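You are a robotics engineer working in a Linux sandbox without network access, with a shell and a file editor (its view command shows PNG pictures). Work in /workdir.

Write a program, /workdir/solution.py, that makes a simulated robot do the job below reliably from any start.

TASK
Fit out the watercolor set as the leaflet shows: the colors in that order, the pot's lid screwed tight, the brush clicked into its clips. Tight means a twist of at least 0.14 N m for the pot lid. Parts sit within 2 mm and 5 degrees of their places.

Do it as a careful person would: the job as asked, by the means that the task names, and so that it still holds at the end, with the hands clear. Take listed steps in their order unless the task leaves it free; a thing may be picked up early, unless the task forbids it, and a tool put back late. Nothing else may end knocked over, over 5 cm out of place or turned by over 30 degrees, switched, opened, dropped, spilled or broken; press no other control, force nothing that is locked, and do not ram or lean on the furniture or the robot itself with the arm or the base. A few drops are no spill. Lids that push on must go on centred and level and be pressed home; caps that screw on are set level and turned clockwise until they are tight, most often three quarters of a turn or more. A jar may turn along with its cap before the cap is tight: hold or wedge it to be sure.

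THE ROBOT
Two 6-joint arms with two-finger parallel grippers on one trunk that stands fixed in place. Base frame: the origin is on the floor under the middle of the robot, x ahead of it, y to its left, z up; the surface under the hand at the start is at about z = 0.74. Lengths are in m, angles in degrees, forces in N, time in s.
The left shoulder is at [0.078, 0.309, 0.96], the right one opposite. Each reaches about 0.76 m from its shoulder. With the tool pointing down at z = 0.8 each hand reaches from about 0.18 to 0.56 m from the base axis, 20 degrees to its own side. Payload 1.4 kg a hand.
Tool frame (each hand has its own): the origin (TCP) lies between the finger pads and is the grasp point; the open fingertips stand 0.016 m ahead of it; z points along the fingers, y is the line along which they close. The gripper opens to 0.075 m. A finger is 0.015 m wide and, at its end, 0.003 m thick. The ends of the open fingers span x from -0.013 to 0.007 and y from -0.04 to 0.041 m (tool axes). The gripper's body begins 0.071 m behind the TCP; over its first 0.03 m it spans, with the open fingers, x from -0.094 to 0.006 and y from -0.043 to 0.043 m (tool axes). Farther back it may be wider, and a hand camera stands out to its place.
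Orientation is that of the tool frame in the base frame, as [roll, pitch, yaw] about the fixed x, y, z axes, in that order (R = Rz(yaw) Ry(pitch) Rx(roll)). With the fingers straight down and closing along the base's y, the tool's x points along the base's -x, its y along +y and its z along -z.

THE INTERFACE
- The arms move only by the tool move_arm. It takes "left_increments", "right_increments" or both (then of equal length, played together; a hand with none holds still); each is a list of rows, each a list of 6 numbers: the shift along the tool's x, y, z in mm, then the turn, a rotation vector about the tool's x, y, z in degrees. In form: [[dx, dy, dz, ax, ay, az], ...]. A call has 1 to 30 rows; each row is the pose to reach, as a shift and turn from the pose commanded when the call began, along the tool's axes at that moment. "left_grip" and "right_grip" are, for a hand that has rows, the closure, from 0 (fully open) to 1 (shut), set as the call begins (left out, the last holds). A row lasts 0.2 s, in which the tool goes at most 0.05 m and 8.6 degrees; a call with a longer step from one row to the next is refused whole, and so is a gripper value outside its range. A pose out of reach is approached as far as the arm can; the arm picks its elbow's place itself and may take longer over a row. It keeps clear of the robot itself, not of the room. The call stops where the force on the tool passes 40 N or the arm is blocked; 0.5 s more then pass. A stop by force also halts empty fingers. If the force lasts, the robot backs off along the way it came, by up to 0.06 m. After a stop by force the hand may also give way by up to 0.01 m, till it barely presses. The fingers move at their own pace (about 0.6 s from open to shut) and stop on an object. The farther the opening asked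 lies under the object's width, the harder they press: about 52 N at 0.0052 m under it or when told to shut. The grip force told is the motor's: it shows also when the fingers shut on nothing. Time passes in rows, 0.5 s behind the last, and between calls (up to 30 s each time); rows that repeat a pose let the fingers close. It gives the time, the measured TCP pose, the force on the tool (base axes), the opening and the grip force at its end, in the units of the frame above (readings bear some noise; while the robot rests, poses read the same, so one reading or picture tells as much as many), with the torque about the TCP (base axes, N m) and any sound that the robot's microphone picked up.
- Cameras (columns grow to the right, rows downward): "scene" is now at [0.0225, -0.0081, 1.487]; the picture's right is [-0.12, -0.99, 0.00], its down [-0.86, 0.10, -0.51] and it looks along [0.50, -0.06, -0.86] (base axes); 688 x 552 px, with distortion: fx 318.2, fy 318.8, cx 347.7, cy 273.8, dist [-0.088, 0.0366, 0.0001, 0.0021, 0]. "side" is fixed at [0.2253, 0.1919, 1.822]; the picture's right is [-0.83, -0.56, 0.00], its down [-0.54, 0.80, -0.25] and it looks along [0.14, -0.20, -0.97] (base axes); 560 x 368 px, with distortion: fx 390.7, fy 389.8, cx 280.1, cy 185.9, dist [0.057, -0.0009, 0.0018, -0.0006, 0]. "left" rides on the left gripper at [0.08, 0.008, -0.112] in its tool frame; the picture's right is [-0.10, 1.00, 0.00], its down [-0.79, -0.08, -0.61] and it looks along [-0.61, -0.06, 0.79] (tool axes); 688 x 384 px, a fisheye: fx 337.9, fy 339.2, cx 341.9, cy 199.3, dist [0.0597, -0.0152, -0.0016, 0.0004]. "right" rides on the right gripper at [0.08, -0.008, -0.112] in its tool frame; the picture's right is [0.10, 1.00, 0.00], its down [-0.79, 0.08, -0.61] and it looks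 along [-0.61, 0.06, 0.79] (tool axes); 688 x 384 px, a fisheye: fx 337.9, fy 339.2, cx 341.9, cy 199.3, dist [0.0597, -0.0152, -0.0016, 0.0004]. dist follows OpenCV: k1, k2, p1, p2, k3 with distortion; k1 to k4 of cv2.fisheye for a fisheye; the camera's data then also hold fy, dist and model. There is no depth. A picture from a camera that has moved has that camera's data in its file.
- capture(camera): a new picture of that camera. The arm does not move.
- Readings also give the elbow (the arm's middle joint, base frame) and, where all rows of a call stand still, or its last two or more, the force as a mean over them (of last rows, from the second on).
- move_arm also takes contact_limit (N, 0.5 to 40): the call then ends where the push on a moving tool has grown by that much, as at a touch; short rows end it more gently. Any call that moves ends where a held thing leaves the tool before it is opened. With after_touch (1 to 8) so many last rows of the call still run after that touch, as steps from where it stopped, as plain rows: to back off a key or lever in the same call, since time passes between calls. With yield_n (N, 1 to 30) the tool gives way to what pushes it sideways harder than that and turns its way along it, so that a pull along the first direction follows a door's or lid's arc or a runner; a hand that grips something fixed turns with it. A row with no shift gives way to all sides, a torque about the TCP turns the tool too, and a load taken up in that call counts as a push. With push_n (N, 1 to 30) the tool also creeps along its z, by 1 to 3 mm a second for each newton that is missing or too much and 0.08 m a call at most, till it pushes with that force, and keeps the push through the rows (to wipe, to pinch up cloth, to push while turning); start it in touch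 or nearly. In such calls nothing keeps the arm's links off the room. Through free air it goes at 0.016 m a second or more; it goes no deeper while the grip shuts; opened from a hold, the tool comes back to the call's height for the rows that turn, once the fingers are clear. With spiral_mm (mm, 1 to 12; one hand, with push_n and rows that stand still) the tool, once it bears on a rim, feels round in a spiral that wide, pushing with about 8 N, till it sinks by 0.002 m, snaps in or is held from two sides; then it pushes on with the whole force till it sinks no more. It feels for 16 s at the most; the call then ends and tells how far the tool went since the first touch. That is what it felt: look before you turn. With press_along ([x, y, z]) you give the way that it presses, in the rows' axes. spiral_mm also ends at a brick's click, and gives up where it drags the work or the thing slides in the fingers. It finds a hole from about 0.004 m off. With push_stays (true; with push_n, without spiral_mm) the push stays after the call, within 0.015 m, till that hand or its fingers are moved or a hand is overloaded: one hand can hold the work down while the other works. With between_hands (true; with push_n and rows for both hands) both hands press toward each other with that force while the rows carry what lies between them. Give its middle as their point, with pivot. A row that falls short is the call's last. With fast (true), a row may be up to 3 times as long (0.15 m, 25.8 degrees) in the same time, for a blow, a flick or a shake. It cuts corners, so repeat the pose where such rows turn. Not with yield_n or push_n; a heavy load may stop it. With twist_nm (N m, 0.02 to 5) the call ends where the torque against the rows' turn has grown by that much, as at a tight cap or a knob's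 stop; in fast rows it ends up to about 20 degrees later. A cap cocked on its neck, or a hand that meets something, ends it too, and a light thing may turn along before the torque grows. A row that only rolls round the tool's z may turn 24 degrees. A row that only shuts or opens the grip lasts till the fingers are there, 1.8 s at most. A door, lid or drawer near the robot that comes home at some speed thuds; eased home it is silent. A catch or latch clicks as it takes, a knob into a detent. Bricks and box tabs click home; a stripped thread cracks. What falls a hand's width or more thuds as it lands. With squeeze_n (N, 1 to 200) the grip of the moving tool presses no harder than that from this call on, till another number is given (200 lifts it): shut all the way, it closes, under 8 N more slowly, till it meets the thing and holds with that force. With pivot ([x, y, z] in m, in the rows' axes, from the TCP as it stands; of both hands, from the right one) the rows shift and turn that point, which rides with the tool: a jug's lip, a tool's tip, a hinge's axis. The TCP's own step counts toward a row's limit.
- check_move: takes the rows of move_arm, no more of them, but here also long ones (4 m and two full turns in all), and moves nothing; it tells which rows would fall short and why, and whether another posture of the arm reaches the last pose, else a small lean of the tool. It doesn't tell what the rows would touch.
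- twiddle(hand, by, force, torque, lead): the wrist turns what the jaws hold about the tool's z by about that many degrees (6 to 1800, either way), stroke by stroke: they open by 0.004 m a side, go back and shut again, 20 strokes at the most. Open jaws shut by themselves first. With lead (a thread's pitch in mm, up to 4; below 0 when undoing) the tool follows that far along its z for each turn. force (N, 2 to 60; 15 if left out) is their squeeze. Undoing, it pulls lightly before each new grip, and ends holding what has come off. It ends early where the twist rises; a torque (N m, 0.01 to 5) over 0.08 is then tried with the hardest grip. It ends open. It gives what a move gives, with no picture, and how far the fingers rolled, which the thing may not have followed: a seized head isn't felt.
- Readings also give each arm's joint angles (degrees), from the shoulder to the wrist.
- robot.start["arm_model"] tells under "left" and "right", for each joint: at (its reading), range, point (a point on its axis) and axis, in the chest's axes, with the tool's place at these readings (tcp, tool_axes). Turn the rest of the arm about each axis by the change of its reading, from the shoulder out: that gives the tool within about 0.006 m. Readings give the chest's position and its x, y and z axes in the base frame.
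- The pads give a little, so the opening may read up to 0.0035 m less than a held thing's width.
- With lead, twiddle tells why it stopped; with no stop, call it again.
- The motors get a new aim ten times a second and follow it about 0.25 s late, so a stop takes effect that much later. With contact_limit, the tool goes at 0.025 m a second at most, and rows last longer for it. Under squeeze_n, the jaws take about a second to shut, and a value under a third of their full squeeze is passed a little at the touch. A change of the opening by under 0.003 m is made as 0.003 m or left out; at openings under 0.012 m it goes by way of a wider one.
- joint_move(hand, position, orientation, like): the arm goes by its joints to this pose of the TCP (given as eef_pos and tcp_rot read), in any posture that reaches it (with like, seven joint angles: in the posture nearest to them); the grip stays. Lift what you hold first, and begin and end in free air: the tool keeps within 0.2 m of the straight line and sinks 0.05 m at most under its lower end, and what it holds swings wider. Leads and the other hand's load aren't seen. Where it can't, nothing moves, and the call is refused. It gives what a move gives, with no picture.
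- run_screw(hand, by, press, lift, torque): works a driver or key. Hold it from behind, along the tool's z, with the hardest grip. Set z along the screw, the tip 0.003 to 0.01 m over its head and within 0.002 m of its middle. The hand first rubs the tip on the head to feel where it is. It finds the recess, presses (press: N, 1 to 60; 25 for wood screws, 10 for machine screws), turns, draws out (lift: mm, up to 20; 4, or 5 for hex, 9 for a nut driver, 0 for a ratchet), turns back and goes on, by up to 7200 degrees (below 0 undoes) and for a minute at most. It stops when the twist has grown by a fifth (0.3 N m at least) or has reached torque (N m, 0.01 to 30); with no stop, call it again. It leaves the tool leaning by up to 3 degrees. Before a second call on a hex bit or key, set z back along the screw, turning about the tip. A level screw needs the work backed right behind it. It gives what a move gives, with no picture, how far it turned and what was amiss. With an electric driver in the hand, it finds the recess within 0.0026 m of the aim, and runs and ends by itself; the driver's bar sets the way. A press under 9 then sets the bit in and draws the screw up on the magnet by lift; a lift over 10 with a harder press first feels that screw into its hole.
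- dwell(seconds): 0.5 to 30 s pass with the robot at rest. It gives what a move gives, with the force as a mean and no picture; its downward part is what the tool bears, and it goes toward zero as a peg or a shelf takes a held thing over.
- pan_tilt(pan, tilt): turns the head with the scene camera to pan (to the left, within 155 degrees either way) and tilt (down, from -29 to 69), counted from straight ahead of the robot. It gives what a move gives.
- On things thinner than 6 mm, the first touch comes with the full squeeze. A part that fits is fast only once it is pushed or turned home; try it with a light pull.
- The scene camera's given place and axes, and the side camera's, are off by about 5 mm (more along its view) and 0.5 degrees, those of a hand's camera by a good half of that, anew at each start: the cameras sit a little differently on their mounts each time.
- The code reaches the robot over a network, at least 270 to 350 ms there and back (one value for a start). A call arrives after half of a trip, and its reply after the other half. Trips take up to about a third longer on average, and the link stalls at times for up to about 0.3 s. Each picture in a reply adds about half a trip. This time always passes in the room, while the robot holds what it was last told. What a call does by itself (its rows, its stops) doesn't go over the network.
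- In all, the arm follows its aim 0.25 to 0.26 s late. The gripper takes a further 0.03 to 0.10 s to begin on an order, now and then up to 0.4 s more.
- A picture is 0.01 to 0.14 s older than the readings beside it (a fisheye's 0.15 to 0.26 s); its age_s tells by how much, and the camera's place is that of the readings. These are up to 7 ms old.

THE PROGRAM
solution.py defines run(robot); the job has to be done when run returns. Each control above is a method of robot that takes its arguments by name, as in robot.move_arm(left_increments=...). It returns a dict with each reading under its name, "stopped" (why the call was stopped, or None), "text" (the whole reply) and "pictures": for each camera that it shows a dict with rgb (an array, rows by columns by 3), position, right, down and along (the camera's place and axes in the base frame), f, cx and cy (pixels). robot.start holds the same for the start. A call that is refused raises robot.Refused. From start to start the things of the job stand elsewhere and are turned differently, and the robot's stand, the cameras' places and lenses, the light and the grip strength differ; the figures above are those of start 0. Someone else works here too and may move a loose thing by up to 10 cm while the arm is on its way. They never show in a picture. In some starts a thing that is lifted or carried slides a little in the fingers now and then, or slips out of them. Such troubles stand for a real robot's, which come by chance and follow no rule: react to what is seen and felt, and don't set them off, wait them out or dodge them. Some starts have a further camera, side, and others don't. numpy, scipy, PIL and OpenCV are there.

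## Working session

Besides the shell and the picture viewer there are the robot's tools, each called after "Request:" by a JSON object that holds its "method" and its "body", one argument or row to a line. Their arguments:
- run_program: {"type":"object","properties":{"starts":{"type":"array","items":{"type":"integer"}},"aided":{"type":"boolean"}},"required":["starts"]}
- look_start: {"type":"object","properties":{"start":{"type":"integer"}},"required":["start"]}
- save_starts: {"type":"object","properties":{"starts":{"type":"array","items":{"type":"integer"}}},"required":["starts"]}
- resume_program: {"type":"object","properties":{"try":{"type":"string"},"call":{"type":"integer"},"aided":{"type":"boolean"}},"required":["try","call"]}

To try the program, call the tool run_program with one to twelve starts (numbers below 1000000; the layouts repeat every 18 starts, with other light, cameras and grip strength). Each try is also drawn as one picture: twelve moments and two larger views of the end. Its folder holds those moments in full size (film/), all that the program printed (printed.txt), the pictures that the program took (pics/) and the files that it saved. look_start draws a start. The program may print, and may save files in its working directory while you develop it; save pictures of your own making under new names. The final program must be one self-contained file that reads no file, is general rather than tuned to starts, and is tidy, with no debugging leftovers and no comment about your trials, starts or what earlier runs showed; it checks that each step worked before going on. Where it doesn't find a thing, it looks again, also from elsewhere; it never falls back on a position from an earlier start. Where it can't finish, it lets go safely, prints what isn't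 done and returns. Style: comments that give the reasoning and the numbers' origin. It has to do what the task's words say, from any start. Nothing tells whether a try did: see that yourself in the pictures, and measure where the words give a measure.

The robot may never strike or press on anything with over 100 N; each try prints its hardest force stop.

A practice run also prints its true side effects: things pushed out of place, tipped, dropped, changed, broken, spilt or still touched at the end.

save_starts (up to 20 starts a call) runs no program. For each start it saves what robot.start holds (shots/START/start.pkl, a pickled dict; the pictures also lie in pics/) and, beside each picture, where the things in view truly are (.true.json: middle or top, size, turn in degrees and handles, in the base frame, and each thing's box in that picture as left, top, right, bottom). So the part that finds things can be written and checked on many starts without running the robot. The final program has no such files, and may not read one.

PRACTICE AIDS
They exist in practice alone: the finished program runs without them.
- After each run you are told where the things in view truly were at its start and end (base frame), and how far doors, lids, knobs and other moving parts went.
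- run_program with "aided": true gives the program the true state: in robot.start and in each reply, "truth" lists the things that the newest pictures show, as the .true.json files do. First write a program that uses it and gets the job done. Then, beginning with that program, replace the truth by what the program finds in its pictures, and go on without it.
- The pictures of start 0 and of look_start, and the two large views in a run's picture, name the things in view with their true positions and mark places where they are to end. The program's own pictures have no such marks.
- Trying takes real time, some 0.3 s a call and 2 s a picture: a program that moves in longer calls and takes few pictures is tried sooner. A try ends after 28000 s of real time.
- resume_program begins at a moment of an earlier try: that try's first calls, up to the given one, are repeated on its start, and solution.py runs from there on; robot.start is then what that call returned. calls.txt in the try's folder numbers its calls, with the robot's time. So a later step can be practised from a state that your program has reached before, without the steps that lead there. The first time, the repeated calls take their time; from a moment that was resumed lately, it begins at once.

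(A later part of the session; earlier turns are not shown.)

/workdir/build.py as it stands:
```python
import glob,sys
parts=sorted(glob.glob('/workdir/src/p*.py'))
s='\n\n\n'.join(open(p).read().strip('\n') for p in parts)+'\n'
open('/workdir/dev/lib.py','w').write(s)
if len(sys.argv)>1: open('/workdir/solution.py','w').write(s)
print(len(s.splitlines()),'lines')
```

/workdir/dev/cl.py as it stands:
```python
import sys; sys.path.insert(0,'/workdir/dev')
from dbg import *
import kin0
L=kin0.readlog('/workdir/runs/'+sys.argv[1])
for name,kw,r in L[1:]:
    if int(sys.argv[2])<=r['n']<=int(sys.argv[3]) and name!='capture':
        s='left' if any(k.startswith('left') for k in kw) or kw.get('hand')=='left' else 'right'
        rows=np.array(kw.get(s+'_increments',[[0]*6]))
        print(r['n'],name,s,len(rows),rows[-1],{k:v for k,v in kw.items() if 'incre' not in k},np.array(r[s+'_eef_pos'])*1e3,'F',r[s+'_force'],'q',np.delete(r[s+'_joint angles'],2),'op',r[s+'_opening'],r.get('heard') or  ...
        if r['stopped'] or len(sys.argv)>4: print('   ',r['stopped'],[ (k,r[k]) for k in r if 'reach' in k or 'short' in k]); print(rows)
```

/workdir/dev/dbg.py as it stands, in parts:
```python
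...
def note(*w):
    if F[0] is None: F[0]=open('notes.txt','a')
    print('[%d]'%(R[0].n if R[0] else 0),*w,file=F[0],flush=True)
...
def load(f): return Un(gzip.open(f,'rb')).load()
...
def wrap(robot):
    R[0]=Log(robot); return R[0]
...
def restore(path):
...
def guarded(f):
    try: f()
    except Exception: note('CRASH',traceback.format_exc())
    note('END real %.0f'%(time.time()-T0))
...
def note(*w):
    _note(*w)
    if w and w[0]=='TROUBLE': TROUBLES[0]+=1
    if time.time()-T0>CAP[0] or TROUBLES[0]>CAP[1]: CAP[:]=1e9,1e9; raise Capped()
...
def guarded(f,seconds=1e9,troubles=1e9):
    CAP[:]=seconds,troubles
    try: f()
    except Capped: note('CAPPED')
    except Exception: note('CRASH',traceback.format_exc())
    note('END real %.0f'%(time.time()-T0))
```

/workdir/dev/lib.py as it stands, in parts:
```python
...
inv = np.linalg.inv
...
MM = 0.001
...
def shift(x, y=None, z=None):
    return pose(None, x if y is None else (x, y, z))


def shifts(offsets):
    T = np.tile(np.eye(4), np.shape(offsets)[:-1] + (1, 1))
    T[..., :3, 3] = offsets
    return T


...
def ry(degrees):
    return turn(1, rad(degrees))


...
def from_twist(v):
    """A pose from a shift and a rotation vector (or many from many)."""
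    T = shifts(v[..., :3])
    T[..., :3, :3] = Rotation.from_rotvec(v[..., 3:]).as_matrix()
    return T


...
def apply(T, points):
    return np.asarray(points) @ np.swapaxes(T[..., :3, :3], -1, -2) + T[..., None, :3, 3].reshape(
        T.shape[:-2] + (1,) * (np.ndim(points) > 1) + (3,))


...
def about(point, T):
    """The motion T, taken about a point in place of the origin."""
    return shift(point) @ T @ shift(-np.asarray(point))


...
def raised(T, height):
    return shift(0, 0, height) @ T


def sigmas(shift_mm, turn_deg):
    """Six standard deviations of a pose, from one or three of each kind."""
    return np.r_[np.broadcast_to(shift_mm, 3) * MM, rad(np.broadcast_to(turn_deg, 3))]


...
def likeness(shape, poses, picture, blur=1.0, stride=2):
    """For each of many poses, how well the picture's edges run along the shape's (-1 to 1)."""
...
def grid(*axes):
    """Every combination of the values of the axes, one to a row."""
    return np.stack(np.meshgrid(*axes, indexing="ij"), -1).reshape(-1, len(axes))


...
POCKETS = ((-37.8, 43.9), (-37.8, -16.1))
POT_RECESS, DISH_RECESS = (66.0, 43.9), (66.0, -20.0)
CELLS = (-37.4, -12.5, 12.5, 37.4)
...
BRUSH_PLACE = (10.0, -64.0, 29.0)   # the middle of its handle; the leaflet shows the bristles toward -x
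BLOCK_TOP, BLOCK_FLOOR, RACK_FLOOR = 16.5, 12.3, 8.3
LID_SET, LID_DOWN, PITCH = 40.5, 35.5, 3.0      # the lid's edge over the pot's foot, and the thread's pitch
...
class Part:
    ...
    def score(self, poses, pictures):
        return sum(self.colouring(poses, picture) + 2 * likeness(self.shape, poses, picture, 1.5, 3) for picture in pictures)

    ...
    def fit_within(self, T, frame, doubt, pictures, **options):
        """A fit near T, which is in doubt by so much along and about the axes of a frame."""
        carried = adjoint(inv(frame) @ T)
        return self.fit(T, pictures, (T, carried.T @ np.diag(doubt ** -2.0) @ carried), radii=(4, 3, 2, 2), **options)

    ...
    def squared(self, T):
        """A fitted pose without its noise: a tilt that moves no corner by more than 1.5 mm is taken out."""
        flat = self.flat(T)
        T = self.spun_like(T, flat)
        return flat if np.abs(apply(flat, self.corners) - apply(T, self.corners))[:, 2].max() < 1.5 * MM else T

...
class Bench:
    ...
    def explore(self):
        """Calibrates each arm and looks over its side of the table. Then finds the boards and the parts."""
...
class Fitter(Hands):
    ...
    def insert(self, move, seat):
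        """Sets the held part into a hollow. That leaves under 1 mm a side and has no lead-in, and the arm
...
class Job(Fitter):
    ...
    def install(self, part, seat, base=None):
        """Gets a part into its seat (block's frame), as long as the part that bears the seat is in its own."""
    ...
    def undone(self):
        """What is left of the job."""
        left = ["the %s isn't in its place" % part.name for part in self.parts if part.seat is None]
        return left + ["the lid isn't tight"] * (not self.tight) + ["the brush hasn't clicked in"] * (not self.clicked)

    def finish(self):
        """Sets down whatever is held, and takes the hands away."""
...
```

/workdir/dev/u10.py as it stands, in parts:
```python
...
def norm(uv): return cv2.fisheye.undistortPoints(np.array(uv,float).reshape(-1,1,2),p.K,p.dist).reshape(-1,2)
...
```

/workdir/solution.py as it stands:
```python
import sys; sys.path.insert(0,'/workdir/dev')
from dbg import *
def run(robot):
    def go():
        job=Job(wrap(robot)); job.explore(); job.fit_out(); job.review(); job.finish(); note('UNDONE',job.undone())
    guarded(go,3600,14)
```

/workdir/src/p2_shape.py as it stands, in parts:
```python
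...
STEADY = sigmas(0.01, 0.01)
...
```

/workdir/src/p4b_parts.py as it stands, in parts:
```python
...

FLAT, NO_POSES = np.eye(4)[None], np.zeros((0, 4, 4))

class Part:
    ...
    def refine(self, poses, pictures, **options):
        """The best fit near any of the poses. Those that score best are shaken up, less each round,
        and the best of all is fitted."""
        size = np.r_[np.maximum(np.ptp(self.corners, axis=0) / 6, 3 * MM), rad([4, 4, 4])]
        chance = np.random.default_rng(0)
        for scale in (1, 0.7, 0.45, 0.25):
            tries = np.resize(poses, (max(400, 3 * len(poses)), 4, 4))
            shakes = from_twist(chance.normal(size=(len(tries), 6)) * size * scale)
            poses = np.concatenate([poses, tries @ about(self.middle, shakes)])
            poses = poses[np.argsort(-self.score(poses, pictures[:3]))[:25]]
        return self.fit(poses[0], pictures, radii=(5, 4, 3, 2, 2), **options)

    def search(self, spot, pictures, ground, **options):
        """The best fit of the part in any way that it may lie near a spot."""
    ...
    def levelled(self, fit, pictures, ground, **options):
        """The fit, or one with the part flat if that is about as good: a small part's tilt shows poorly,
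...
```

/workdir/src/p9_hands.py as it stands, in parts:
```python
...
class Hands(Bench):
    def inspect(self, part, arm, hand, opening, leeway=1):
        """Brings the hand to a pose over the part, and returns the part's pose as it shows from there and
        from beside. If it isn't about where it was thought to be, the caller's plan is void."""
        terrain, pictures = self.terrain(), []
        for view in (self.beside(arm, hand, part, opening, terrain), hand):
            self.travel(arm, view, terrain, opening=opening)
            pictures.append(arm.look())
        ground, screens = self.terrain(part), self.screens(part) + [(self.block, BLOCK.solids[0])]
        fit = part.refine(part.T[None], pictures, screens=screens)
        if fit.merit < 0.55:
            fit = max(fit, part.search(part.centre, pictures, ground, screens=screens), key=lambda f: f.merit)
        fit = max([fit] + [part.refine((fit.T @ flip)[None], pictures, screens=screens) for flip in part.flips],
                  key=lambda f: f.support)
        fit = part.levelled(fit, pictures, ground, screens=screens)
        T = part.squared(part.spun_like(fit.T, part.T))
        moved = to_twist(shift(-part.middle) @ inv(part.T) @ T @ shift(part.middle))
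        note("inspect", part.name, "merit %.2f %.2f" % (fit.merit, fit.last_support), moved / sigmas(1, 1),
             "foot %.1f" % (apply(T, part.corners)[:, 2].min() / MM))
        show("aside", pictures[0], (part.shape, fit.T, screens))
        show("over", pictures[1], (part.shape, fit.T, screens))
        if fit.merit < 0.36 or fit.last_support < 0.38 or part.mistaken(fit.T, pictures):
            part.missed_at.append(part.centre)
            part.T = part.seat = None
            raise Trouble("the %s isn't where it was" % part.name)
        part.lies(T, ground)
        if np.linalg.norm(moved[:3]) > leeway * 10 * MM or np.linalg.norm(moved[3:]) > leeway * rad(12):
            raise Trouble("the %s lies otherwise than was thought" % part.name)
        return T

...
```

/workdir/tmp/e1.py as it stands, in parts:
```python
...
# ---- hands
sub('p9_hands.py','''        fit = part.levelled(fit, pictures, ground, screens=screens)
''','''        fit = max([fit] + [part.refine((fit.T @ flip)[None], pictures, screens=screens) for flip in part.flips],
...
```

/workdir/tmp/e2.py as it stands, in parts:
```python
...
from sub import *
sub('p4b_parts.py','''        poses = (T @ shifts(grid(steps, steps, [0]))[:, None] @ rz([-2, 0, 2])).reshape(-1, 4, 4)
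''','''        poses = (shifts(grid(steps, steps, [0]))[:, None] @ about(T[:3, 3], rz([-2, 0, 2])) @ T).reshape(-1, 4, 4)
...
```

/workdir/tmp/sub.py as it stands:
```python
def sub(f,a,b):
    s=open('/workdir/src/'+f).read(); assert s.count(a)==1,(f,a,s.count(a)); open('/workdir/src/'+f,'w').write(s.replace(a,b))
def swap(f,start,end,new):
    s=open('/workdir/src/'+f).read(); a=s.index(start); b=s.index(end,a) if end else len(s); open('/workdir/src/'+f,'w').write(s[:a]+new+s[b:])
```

View /workdir/tmp/a.png

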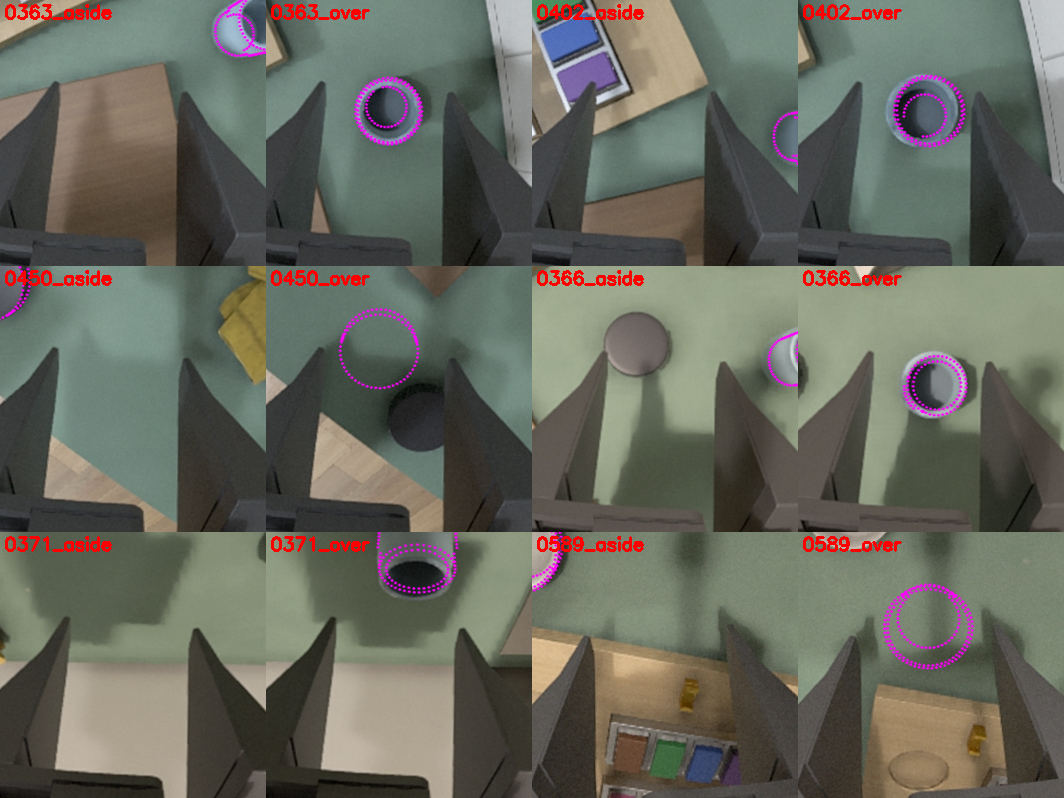

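```bash
cd /workdir && export OMP_NUM_THREADS=1 && cat > dev/y4.py <<'E'
"""inspect benchmark: collects (part, previous pose, pictures, screens, ground)"""
import sys; sys.path.insert(0,'/workdir/dev')
from dbg import *
import glob,re
class Z: n=0; last={}
R[0]=Z(); lib.note=lambda *a:None
def cases(pat,names):
  for d in sorted(glob.glob('runs/'+pat)):
    cks=sorted(glob.glob(d+'/ck_*')); cur=None
    for l in open(d+'/notes.txt'):
        m=re.match(r'\[(\d+)\] inspect (.*?) merit (\S+) (\S+) \[(.*)\] foot (\S+)',l)
        if not m or m[2].split()[-1] not in names or m[2]=='closed pot': continue
        n=int(m[1]); ck=[c for c in cks if int(c[-8:-4])<=n][-1]
        if ck!=cur: job=restore(ck); cur=ck
        part=[q for q in job.parts+[job.jar] if q.name==m[2]][0]
        (p0,it,tr),(p1,_,_)=[load(d+'/raw/%04d_%s.pkl'%(n,k)) for k in('aside','over')]
        moved=np.array(m[5].split(),float)*sigmas(1,1)
        T=it[0][1]; before=T@shift(part.middle)@inv(from_twist(moved))@shift(-part.middle)
        yield d[5:8]+'/'+d.split('start')[1],n,job,part,part.squared(before),T,[p0,p1],it[0][2],tr
if __name__=='__main__':
  for tag,n,job,part,before,T,ps,screens,tr in cases(sys.argv[1],sys.argv[2].split(',')):
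    a=part.fit_within(T,shift(T[:3,3]),sigmas(.5,.3),ps,screens=screens)
    poses=shifts(grid(*[np.arange(-9,9.1,1.5)*MM]*2,(-3*MM,0,3*MM)))@before
    e=sum(likeness(part.shape,poses,p,1.5,3) for p in ps); s=part.score(poses,ps)
    out=[]
    for v in (s,e):
        U=poses[v.argmax()]; b=part.fit_within(U,shift(apply(U,part.middle)),sigmas((3,3,2),(.3,.3,5)),ps,screens=screens)
        out.append('%.2f/%.2f/%.2f z%.0f d%.1f'%(b.merit,b.support,b.last_support,apply(b.T,part.corners)[:,2].min()*1e3,np.linalg.norm(apply(b.T,part.middle)-apply(T,part.middle))*1e3))
    print(tag,n,'up%+.0f>%+.0f'%(before[2,2],T[2,2]),'was %.2f/%.2f/%.2f z%.0f |'%(a.merit,a.support,a.last_support,apply(T,part.corners)[:,2].min()*1e3),' | '.join(out))
E
timeout 550 python dev/y4.py '02[67]_start*' pot
```

```text
Traceback (most recent call last):
  File "/workdir/dev/y4.py", line 21, in <module>
    for tag,n,job,part,before,T,ps,screens,tr in cases(sys.argv[1],sys.argv[2].split(',')):
                                                 ~~~~~^^^^^^^^^^^^^^^^^^^^^^^^^^^^^^^^^^^^
  File "/workdir/dev/y4.py", line 10, in cases
    for l in open(d+'/notes.txt'):
             ~~~~^^^^^^^^^^^^^^^^
FileNotFoundError: [Errno 2] No such file or directory: 'runs/026_start12/notes.txt'
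```

```bash
cd /workdir && export OMP_NUM_THREADS=1 && timeout 550 python dev/y4.py '027_start*' pot
```

```text
027/37 486 up+1>+1 was 0.76/0.82/0.76 z740 | 0.76/0.82/0.76 z740 d0.1 | 0.76/0.82/0.76 z740 d0.1
027/39 363 up+1>-1 was 0.61/0.52/0.62 z732 | 0.68/0.68/0.50 z737 d5.0 | 0.68/0.68/0.50 z737 d5.0
027/39 368 up-1>-1 was 0.64/0.52/0.48 z734 | 0.63/0.51/0.40 z738 d4.1 | 0.63/0.51/0.40 z738 d4.1
027/39 402 up-1>-1 was 0.53/0.36/0.35 z725 | 0.65/0.53/0.50 z733 d9.0 | 0.65/0.53/0.50 z733 d9.0
027/39 417 up+1>-1 was 0.65/0.52/0.45 z734 | 0.78/0.81/0.75 z739 d5.2 | 0.78/0.81/0.75 z739 d5.2
027/39 421 up-1>+1 was 0.79/0.82/0.73 z739 | 0.63/0.51/0.40 z738 d2.2 | 0.63/0.51/0.40 z738 d2.2
027/39 425 up+1>+1 was 0.74/0.79/0.66 z739 | 0.74/0.79/0.65 z739 d0.1 | 0.74/0.79/0.65 z739 d0.1
027/41 352 up+1>+1 was 0.79/0.84/0.84 z742 | 0.79/0.84/0.84 z742 d0.0 | 0.79/0.84/0.84 z742 d0.0
027/42 434 up+1>+1 was 0.69/0.81/0.82 z740 | 0.69/0.81/0.83 z740 d0.0 | 0.69/0.81/0.83 z740 d0.0
027/43 447 up+1>+1 was 0.78/0.84/0.80 z740 | 0.78/0.83/0.79 z740 d0.1 | 0.78/0.83/0.79 z740 d0.1
027/44 395 up+1>+1 was 0.68/0.72/0.71 z740 | 0.67/0.71/0.70 z740 d0.0 | 0.67/0.71/0.70 z740 d0.0
027/47 308 up+1>+1 was 0.77/0.83/0.80 z741 | 0.76/0.83/0.79 z741 d0.1 | 0.76/0.83/0.79 z741 d0.1
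027/48 397 up+1>+1 was 0.75/0.86/0.81 z740 | 0.75/0.85/0.81 z740 d0.0 | 0.75/0.85/0.80 z739 d0.1
027/50 366 up+1>+1 was 0.56/0.44/0.43 z723 | 0.54/0.44/0.78 z741 d18.1 | 0.54/0.44/0.78 z741 d18.1
027/50 371 up+1>+1 was 0.61/0.59/0.27 z742 | 0.60/0.59/0.26 z742 d1.7 | 0.60/0.59/0.26 z742 d1.7
027/50 385 up+1>+1 was 0.47/0.34/0.41 z741 | 0.64/0.64/0.41 z741 d1.9 | 0.64/0.64/0.41 z741 d1.9
027/52 558 up-0>-0 was 0.72/0.71/0.70 z739 | 0.60/0.46/0.43 z738 d3.2 | 0.54/0.40/0.43 z739 d3.6
027/52 563 up+0>-0 was 0.72/0.70/0.69 z739 | 0.72/0.69/0.69 z739 d0.3 | 0.72/0.69/0.69 z739 d0.3
027/52 581 up+0>-0 was 0.74/0.78/0.75 z746 | 0.73/0.76/0.74 z746 d0.2 | 0.73/0.76/0.74 z746 d0.2
```

```bash
cd /workdir && export OMP_NUM_THREADS=1 && sed -n '/^class Fit/,$p' src/p2_shape.py; cat > dev/y5.py <<'E'
import sys; sys.path.insert(0,'/workdir/dev')
from y4 import *
for tag,n,job,part,before,T,ps,screens,tr in cases(sys.argv[1],sys.argv[2].split(',')):
    B=raised(before,.7405-apply(before,part.corners)[:,2].min()); out=[]
    for p in ps:
        poses=shifts(grid(*[np.arange(-15,15.1,1.)*MM]*2,[0]))@B
        U=poses[part.score(poses,[p]).argmax()]; b=part.fit_within(U,shift(apply(U,part.middle)),sigmas((3,3,.1),(.3,.3,5)),[p],screens=screens,wobble=STEADY)
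        out.append('%.2f %s'%(b.support,b.T[:3,3]*1e3))
    print(tag,n,*out,[t['centre'] for t in tr if t['name']=='water pot'])
E
python dev/y5.py 027_start50 pot; python dev/cl.py 027_start50 362 371 v | cut -c1-220
```

```text
class Fit:
    """Fits a shape's pose to its edges in several pictures.

    prior is a pose and its information matrix (for twists in the thing's frame). Each picture's
    camera may be off by wobble; the pose that results is the one that suits the last picture.
    support is the share of visible edge points that have an edge within a pixel, seen their number."""

    def __init__(self, shape, T, pictures, prior, radii=(5, 3, 2, 2), screens=(), wobble=sigmas(0.7, 0.15)):
        count = len(pictures)
        slack = np.zeros((count, 6))
        for radius in radii:
            found = [find_edges(shape, T @ from_twist(s), p, radius, screens) for p, s in zip(pictures, slack)]
            for _ in range(3):
                A = np.diag(np.r_[np.zeros(6), np.tile(wobble ** -2.0, count)])
                A[:6, :6] = prior[1]
                b = -A @ np.r_[to_twist(inv(prior[0]) @ T), slack.ravel()]
                self.hits = []
                for i, (picture, (points, pixels, normal, contrast, weight)) in enumerate(zip(pictures, found)):
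                    seen = inv(picture.T) @ T @ from_twist(slack[i])
                    nudged = apply(seen, points + 0.01 * MM * np.r_[[np.zeros(3)], np.eye(3)][:, None])
                    miss = ((picture.pixels(nudged) - pixels) * normal).sum(-1)
                    slope = (miss[1:] - miss[0]).T / (0.01 * MM)
                    J, miss = np.c_[slope, np.cross(points, slope)], miss[0]
                    # Neighbouring points share their errors, hence the generous 0.8 pixels.
                    clear = np.clip(contrast / 0.08 - 0.3, 0, 1)
                    w = weight * clear / (1 + (miss / max(0.4, radius / 4)) ** 2) / 0.8 ** 2
                    for one in (0, 6 + 6 * i):
                        b[one:one + 6] -= J.T @ (w * miss)
                        for other in (0, 6 + 6 * i):
                            A[one:one + 6, other:other + 6] += J.T @ (w[:, None] * J)
                    self.hits.append((weight @ (clear * np.exp(-0.5 * (miss / 0.7) ** 2)), weight.sum()))
                step = np.linalg.solve(A, b)
                T, slack = T @ from_twist(step[:6]), slack + step[6:].reshape(-1, 6)
        self.T = T @ from_twist(slack[-1])
        last = np.c_[np.eye(6), np.zeros((6, 6 * count - 6)), np.eye(6)]
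        self.spread = last @ inv(A) @ last.T
        good, self.seen = np.sum(self.hits, 0)
        self.support = good / (self.seen + 5)
        self.last_support = self.hits[-1][0] / (self.hits[-1][1] + 3)


def loosely(T, shift_mm=30, turn_deg=30):
    """A prior round a pose."""
    return T, np.diag(sigmas(shift_mm, turn_deg) ** -2.0)


def grid(*axes):
    """Every combination of the values of the axes, one to a row."""
    return np.stack(np.meshgrid(*axes, indexing="ij"), -1).reshape(-1, len(axes))


027/50 366 0.77 [ 675.1 -294.7  740.5] 0.74 [ 685.5 -297.1  740.5] [[0.668, -0.288, 0.763]]
027/50 371 0.74 [ 680.3 -293.   740.5] 0.47 [ 689.5 -294.2  740.5] [[0.668, -0.288, 0.763]]
027/50 385 0.65 [ 687.4 -293.5  740.6] 0.44 [ 680.9 -293.6  740.5] [[0.668, -0.288, 0.763]]
362 move_arm right 20 [-31.3 437.8 137.6 -23.3  37.7  64.3] {'right_grip': 0.30666666666666653} [ 571.3 -272.5  828.2] F [-3.4, 1.2, 1.4] q [-11.6  48.3  87.   30.1  54.4 112.5] op 0.0513 
    None []
[[ -5.2   8.1   3.   -0.8  -0.2   1.3]
 [-15.2  24.4   9.2  -2.5  -0.6   4.3]
 [-28.5  48.7  17.9  -5.   -0.7   8.5]
 [-40.4  73.9  26.4  -7.5  -0.5  12.7]
 [-50.8 100.   34.5 -10.    0.1  16.8]
 [-59.7 126.8  42.5 -12.5   1.   20.9]
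 [-66.9 154.   50.2 -14.9   2.4  24.9]
 [-72.5 181.5  57.7 -17.1   4.1  28.9]
 [-76.3 209.1  65.1 -19.1   6.2  32.8]
 [-78.3 236.7  72.5 -21.    8.7  36.7]
 [-78.5 264.   79.8 -22.5  11.5  40.5]
 [-76.9 291.   87.1 -23.8  14.6  44.2]
 [-73.5 317.3  94.5 -24.7  17.9  47.8]
 [-68.3 343.  102.1 -25.2  21.5  51.4]
 [-61.3 367.9 110.  -25.3  25.3  54.8]
 [-52.7 391.8 118.1 -25.   29.3  58.2]
 [-42.3 414.6 126.6 -24.2  33.4  61.5]
 [-34.  429.9 132.8 -23.4  36.3  63.8]
 [-31.3 437.8 137.6 -23.3  37.7  64.3]
 [-31.3 437.8 137.6 -23.3  37.7  64.3]]
364 move_arm right 14 [19.6 88.  17.  -0.2 -0.6 -0. ] {'right_grip': 0.30666666666666653} [ 666.5 -293.4  831.4] F [-7.4, 1.8, 0.3] q [-11.7  74.9  34.2  55.2  54.4 112.5] op 0.0513 
    None []
[[-0.4  1.6 -5.1 -0.3 -0.8  0. ]
 [ 2.5 12.8 -2.8 -0.3 -0.8  0. ]
 [ 6.3 27.7  0.5 -0.3 -0.8  0. ]
 [ 9.7 41.3  3.6 -0.3 -0.7  0. ]
 [12.6 53.4  6.6 -0.3 -0.7  0. ]
 [15.  64.1  9.4 -0.3 -0.7  0. ]
 [16.1 68.9 10.7 -0.2 -0.7  0. ]
 [17.  73.3 12.  -0.2 -0.7  0. ]
 [17.8 77.3 13.2 -0.2 -0.6 -0. ]
 [18.5 80.9 14.4 -0.2 -0.6 -0. ]
 [18.8 83.1 15.2 -0.2 -0.6 -0. ]
 [19.2 85.1 15.9 -0.2 -0.6 -0. ]
 [19.5 87.  16.6 -0.2 -0.6 -0. ]
 [19.6 88.  17.  -0.2 -0.6 -0. ]]
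365 move_arm right 14 [-1.8  3.1  8.6  0.9  0.3  0.6] {'right_grip': 0.30666666666666653} [ 670.7 -292.2  825.6] F [-8.2, 1.2, 1.1] q [-11.6  80.   25.1  59.8  54.1 112.6] op 0.0513 
    None []
[[ 0.1  1.   0.4  0.   0.  -0. ]
 [ 0.2  1.9  0.8  0.   0.  -0. ]
 [ 0.3  2.7  1.2  0.   0.  -0. ]
 [ 0.4  3.5  1.6  0.   0.  -0. ]
 [ 0.5  4.1  1.9  0.   0.  -0. ]
 [ 0.5  4.7  2.2  0.   0.  -0. ]
 [ 0.5  5.2  2.5  0.   0.  -0. ]
 [ 0.5  5.7  2.8  0.   0.  -0. ]
 [-0.7  4.4  5.7  0.5  0.2  0.3]
 [-1.8  3.1  8.6  0.9  0.3  0.6]
 [-1.8  3.1  8.6  0.9  0.3  0.6]
 [-1.8  3.1  8.6  0.9  0.3  0.6]
 [-1.8  3.1  8.6  0.9  0.3  0.6]
 [-1.8  3.1  8.6  0.9  0.3  0.6]]
367 move_arm right 14 [-23.1   8.5 -35.4  -6.7 -23.2 -68.6] {'right_grip': 0.2533333333333333} [ 651.6 -329.5  819.2] F [8.8, -2.3, -1.2] q [-10.4  72.3  32.3  52.   74.2  49.8] op 0.0564 
    None []
[[  1.1   1.1  -2.5  -0.4  -0.   -0.2]
 [  2.1   2.2  -5.   -0.8  -0.1  -0.5]
 [  3.2   3.3  -7.5  -1.1  -0.1  -0.7]
 [  3.3   3.   -9.3  -2.1  -1.2  -5.1]
 [  2.6   2.1 -10.9  -3.3  -2.8 -11.5]
 [  1.3   1.5 -12.6  -4.3  -4.6 -18. ]
 [ -0.4   1.  -14.4  -5.2  -6.5 -24.4]
 [ -2.6   0.9 -16.4  -6.   -8.6 -30.8]
 [ -5.2   1.1 -18.7  -6.5 -10.7 -37.2]
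 [ -8.2   1.8 -21.2  -7.  -13.  -43.5]
 [-11.6   2.8 -24.1  -7.2 -15.4 -49.9]
 [-15.2   4.2 -27.4  -7.2 -17.9 -56.2]
 [-19.1   6.1 -31.1  -7.1 -20.5 -62.4]
 [-23.1   8.5 -35.4  -6.7 -23.2 -68.6]]
368 move_arm right 13 [-57.7 -14.9 -39.9  10.5 -14.7 -50. ] {'right_grip': 0.2533333333333333} [ 653.2 -391.8  848.8] F [1.6, -0.4, -0.9] q [-8.9 64.4 38.9 44.7 90.1  1.6] op 0.0564 
    None []
[[ -5.4  -3.3  -2.6   0.7  -2.   -6.4]
 [-11.5  -6.6  -5.6   1.5  -3.9 -12.8]
 [-18.1  -9.7  -9.    2.6  -5.8 -19.3]
 [-25.2 -12.5 -13.    3.9  -7.6 -25.6]
 [-32.8 -15.2 -17.5   5.4  -9.3 -32. ]
 [-40.8 -17.5 -22.7   7.1 -11.  -38.4]
 [-49.1 -19.4 -28.5   9.  -12.5 -44.7]
 [-55.1 -20.5 -32.9  10.5 -13.4 -49.1]
 [-57.7 -14.9 -39.9  10.5 -14.7 -50. ]
 [-57.7 -14.9 -39.9  10.5 -14.7 -50. ]
 [-57.7 -14.9 -39.9  10.5 -14.7 -50. ]
 [-57.7 -14.9 -39.9  10.5 -14.7 -50. ]
 [-57.7 -14.9 -39.9  10.5 -14.7 -50. ]]
370 move_arm right 17 [ 27.5 103.6  35.1  -0.2   2.3   0.6] {'right_grip': 0.2533333333333333} [ 678.9 -291.6  832.7] F [-9.5, 0.0, 0.6] q [ 1.5 73.8 24.6 48.8 95.3 10.6] op 0.0564 
    None []
[[  9.1  -1.1   6.9  -0.3   1.3   0.4]
 [ 12.3  16.3  13.7  -0.5   1.8   0.6]
 [ 12.3  26.9  15.9  -0.5   1.7   0.6]
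 [ 12.5  37.6  18.   -0.5   1.6   0.6]
 [ 12.9  48.4  20.   -0.6   1.6   0.6]
 [ 13.6  59.1  21.9  -0.6   1.5   0.6]
 [ 14.5  69.8  23.6  -0.6   1.4   0.6]
 [ 15.7  80.6  25.2  -0.7   1.3   0.6]
 [ 16.6  88.1  26.2  -0.7   1.2   0.6]
 [ 17.6  95.6  27.2  -0.8   1.1   0.6]
 [ 18.8 103.1  28.1  -0.8   1.1   0.6]
 [ 23.1 103.4  31.6  -0.5   1.7   0.6]
 [ 27.5 103.6  35.1  -0.2   2.3   0.6]
 [ 27.5 103.6  35.1  -0.2   2.3   0.6]
 [ 27.5 103.6  35.1  -0.2   2.3   0.6]
 [ 27.5 103.6  35.1  -0.2   2.3   0.6]
 [ 27.5 103.6  35.1  -0.2   2.3   0.6]]
```

```bash
cd /workdir && export OMP_NUM_THREADS=1 && python - <<'E'
import sys; sys.path.insert(0,'tmp')
from sub import *
sub('p4b_parts.py','''            shakes = from_twist(chance.normal(size=(len(tries), 6)) * size * scale)
            poses = np.concatenate([poses, tries @ about(self.middle, shakes)])
''','''            shakes = chance.normal(size=(len(tries), 6)) * size * scale
            shakes[::2] *= HALF
            poses = np.concatenate([poses, tries @ about(self.middle, from_twist(shakes))])
''')
sub('p4b_parts.py','FLAT, NO_POSES =','HALF = 1\nFLAT, NO_POSES =')
E
python build.py; cat > dev/y6.py <<'E'
import sys; sys.path.insert(0,'/workdir/dev')
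from y4 import *
rows=[]
for tag,n,job,part,before,T,ps,screens,tr in cases(sys.argv[1],sys.argv[2].split(',')):
    r=[]
    for lib.HALF in (1,np.array([1,1,1,0,0,0]),np.array([.5,.5,.5,0,0,0])):
        f=part.refine(before[None],ps,screens=screens); r.append(f.support)
        f=part.levelled(f,ps,job.fixed,screens=screens); r.append(f.support)
    rows.append(r)
    if np.ptp(r[::2])>.08: print(tag,n,part.name,' '.join('%.2f'%v for v in r))
print(len(rows),' '.join('%.3f'%v for v in np.mean(rows,0)))
E
(timeout 550 python dev/y6.py '027_start*' pot,lid,dish,brush,rack > tmp/a.txt & timeout 550 python dev/y6.py '027_start*' cake > tmp/b.txt; wait); cat tmp/a.txt tmp/b.txt
```

```text
2556 lines
027/37 115 rack 0.57 0.74 0.74 0.74 0.74 0.74
027/37 148 rack 0.59 0.58 0.56 0.56 0.72 0.58
027/39 402 pot 0.46 0.36 0.38 0.34 0.55 0.52
027/39 417 pot 0.31 0.81 0.54 0.81 0.51 0.81
027/39 421 pot 0.45 0.48 0.53 0.48 0.56 0.50
027/39 425 pot 0.61 0.79 0.72 0.79 0.64 0.79
027/42 130 rack 0.64 0.58 0.52 0.57 0.58 0.57
027/42 732 brush 0.76 0.72 0.62 0.57 0.61 0.72
027/43 470 lid 0.47 0.81 0.73 0.78 0.76 0.75
027/44 421 lid 0.60 0.82 0.53 0.81 0.68 0.80
027/48 712 dish 0.40 0.66 0.41 0.64 0.20 0.65
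027/49 89 rack 0.69 0.69 0.55 0.68 0.56 0.69
027/49 99 rack 0.55 0.57 0.62 0.60 0.50 0.60
027/49 104 rack 0.51 0.54 0.52 0.56 0.60 0.53
027/50 366 pot 0.43 0.45 0.53 0.44 0.48 0.43
027/52 653 lid 0.72 0.82 0.77 0.83 0.69 0.83
110 0.650 0.668 0.654 0.666 0.654 0.668
027/48 207 pink cake 0.78 0.78 0.79 0.76 0.67 0.66
027/49 368 brown cake 0.69 0.74 0.78 0.74 0.79 0.79
113 0.763 0.755 0.767 0.755 0.764 0.753
```

```bash
cd /workdir && export OMP_NUM_THREADS=1 && python - <<'E'
import sys; sys.path.insert(0,'tmp')
from sub import *
sub('p4b_parts.py','''            shakes = chance.normal(size=(len(tries), 6)) * size * scale
            shakes[::2] *= HALF
            poses = np.concatenate([poses, tries @ about(self.middle, from_twist(shakes))])
''','''            shakes = from_twist(chance.normal(size=(len(tries), 6)) * size * scale)
            poses = np.concatenate([poses, tries @ about(self.middle, shakes)])
''')
sub('p4b_parts.py','HALF = 1\n','')
swap('p9_hands.py',"        fit = part.refine(part.T[None], pictures, screens=screens)\n","        T = part.squared(",'''
        def fit_near(T):
            return part.levelled(part.refine(T[None], pictures, screens=screens), pictures, ground, screens=screens)

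        fit = fit_near(part.T)
        if fit.merit < 0.55:
            found = part.search(part.centre, pictures, ground, screens=screens)
            fit = max(fit, part.levelled(found, pictures, ground, screens=screens), key=lambda f: f.merit)
        fit = max([fit] + [fit_near(fit.T @ flip) for flip in part.flips], key=lambda f: f.support)
''')
E
python build.py; cat > solution.py <<'E'
import sys; sys.path.insert(0,'/workdir/dev')
from dbg import *
def run(robot):
    def go():
        job=Job(wrap(robot)); job.explore()
        hollow=lambda c: shift(np.r_[c,BLOCK_FLOOR]*MM)
        far=lambda p: p.T is not None and min(np.linalg.norm((p.centre-a.kin.foot)[:2]) for a in job.arms)>.66
        if any(far(p) for p in job.racks+job.rows[0]+job.rows[1]):
            rack=max(job.racks,key=far); job.install(rack,hollow(POCKETS[0]))
            for cake,x in zip([c for c in job.rows[0]+job.rows[1] if far(c)],CELLS):
                if rack.seat is not None: job.install(cake,rack.seat@shift(x*MM,0,RACK_FLOOR*MM))
            rounds=1
        else: rounds=4
        job.install(job.pot,hollow(POT_RECESS))
        for k in range(rounds):
            if job.pot.seat is None: job.install(job.pot,hollow(POT_RECESS))
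            job.lid.seat=None
            job.install(job.lid,raised(job.pot.seat,LID_SET*MM),job.pot)
        job.install(job.brush,shift(np.array(BRUSH_PLACE)*MM)@ry(-90))
        job.finish(); note('UNDONE',job.undone())
    guarded(go,2000,14)
E
timeout 400 python dev/smoke.py runs/023_start0/ck_0493.pkl 2>&1 | tail -1 | cut -c1-200
```

```text
2557 lines
[] 21.182581663131714
```

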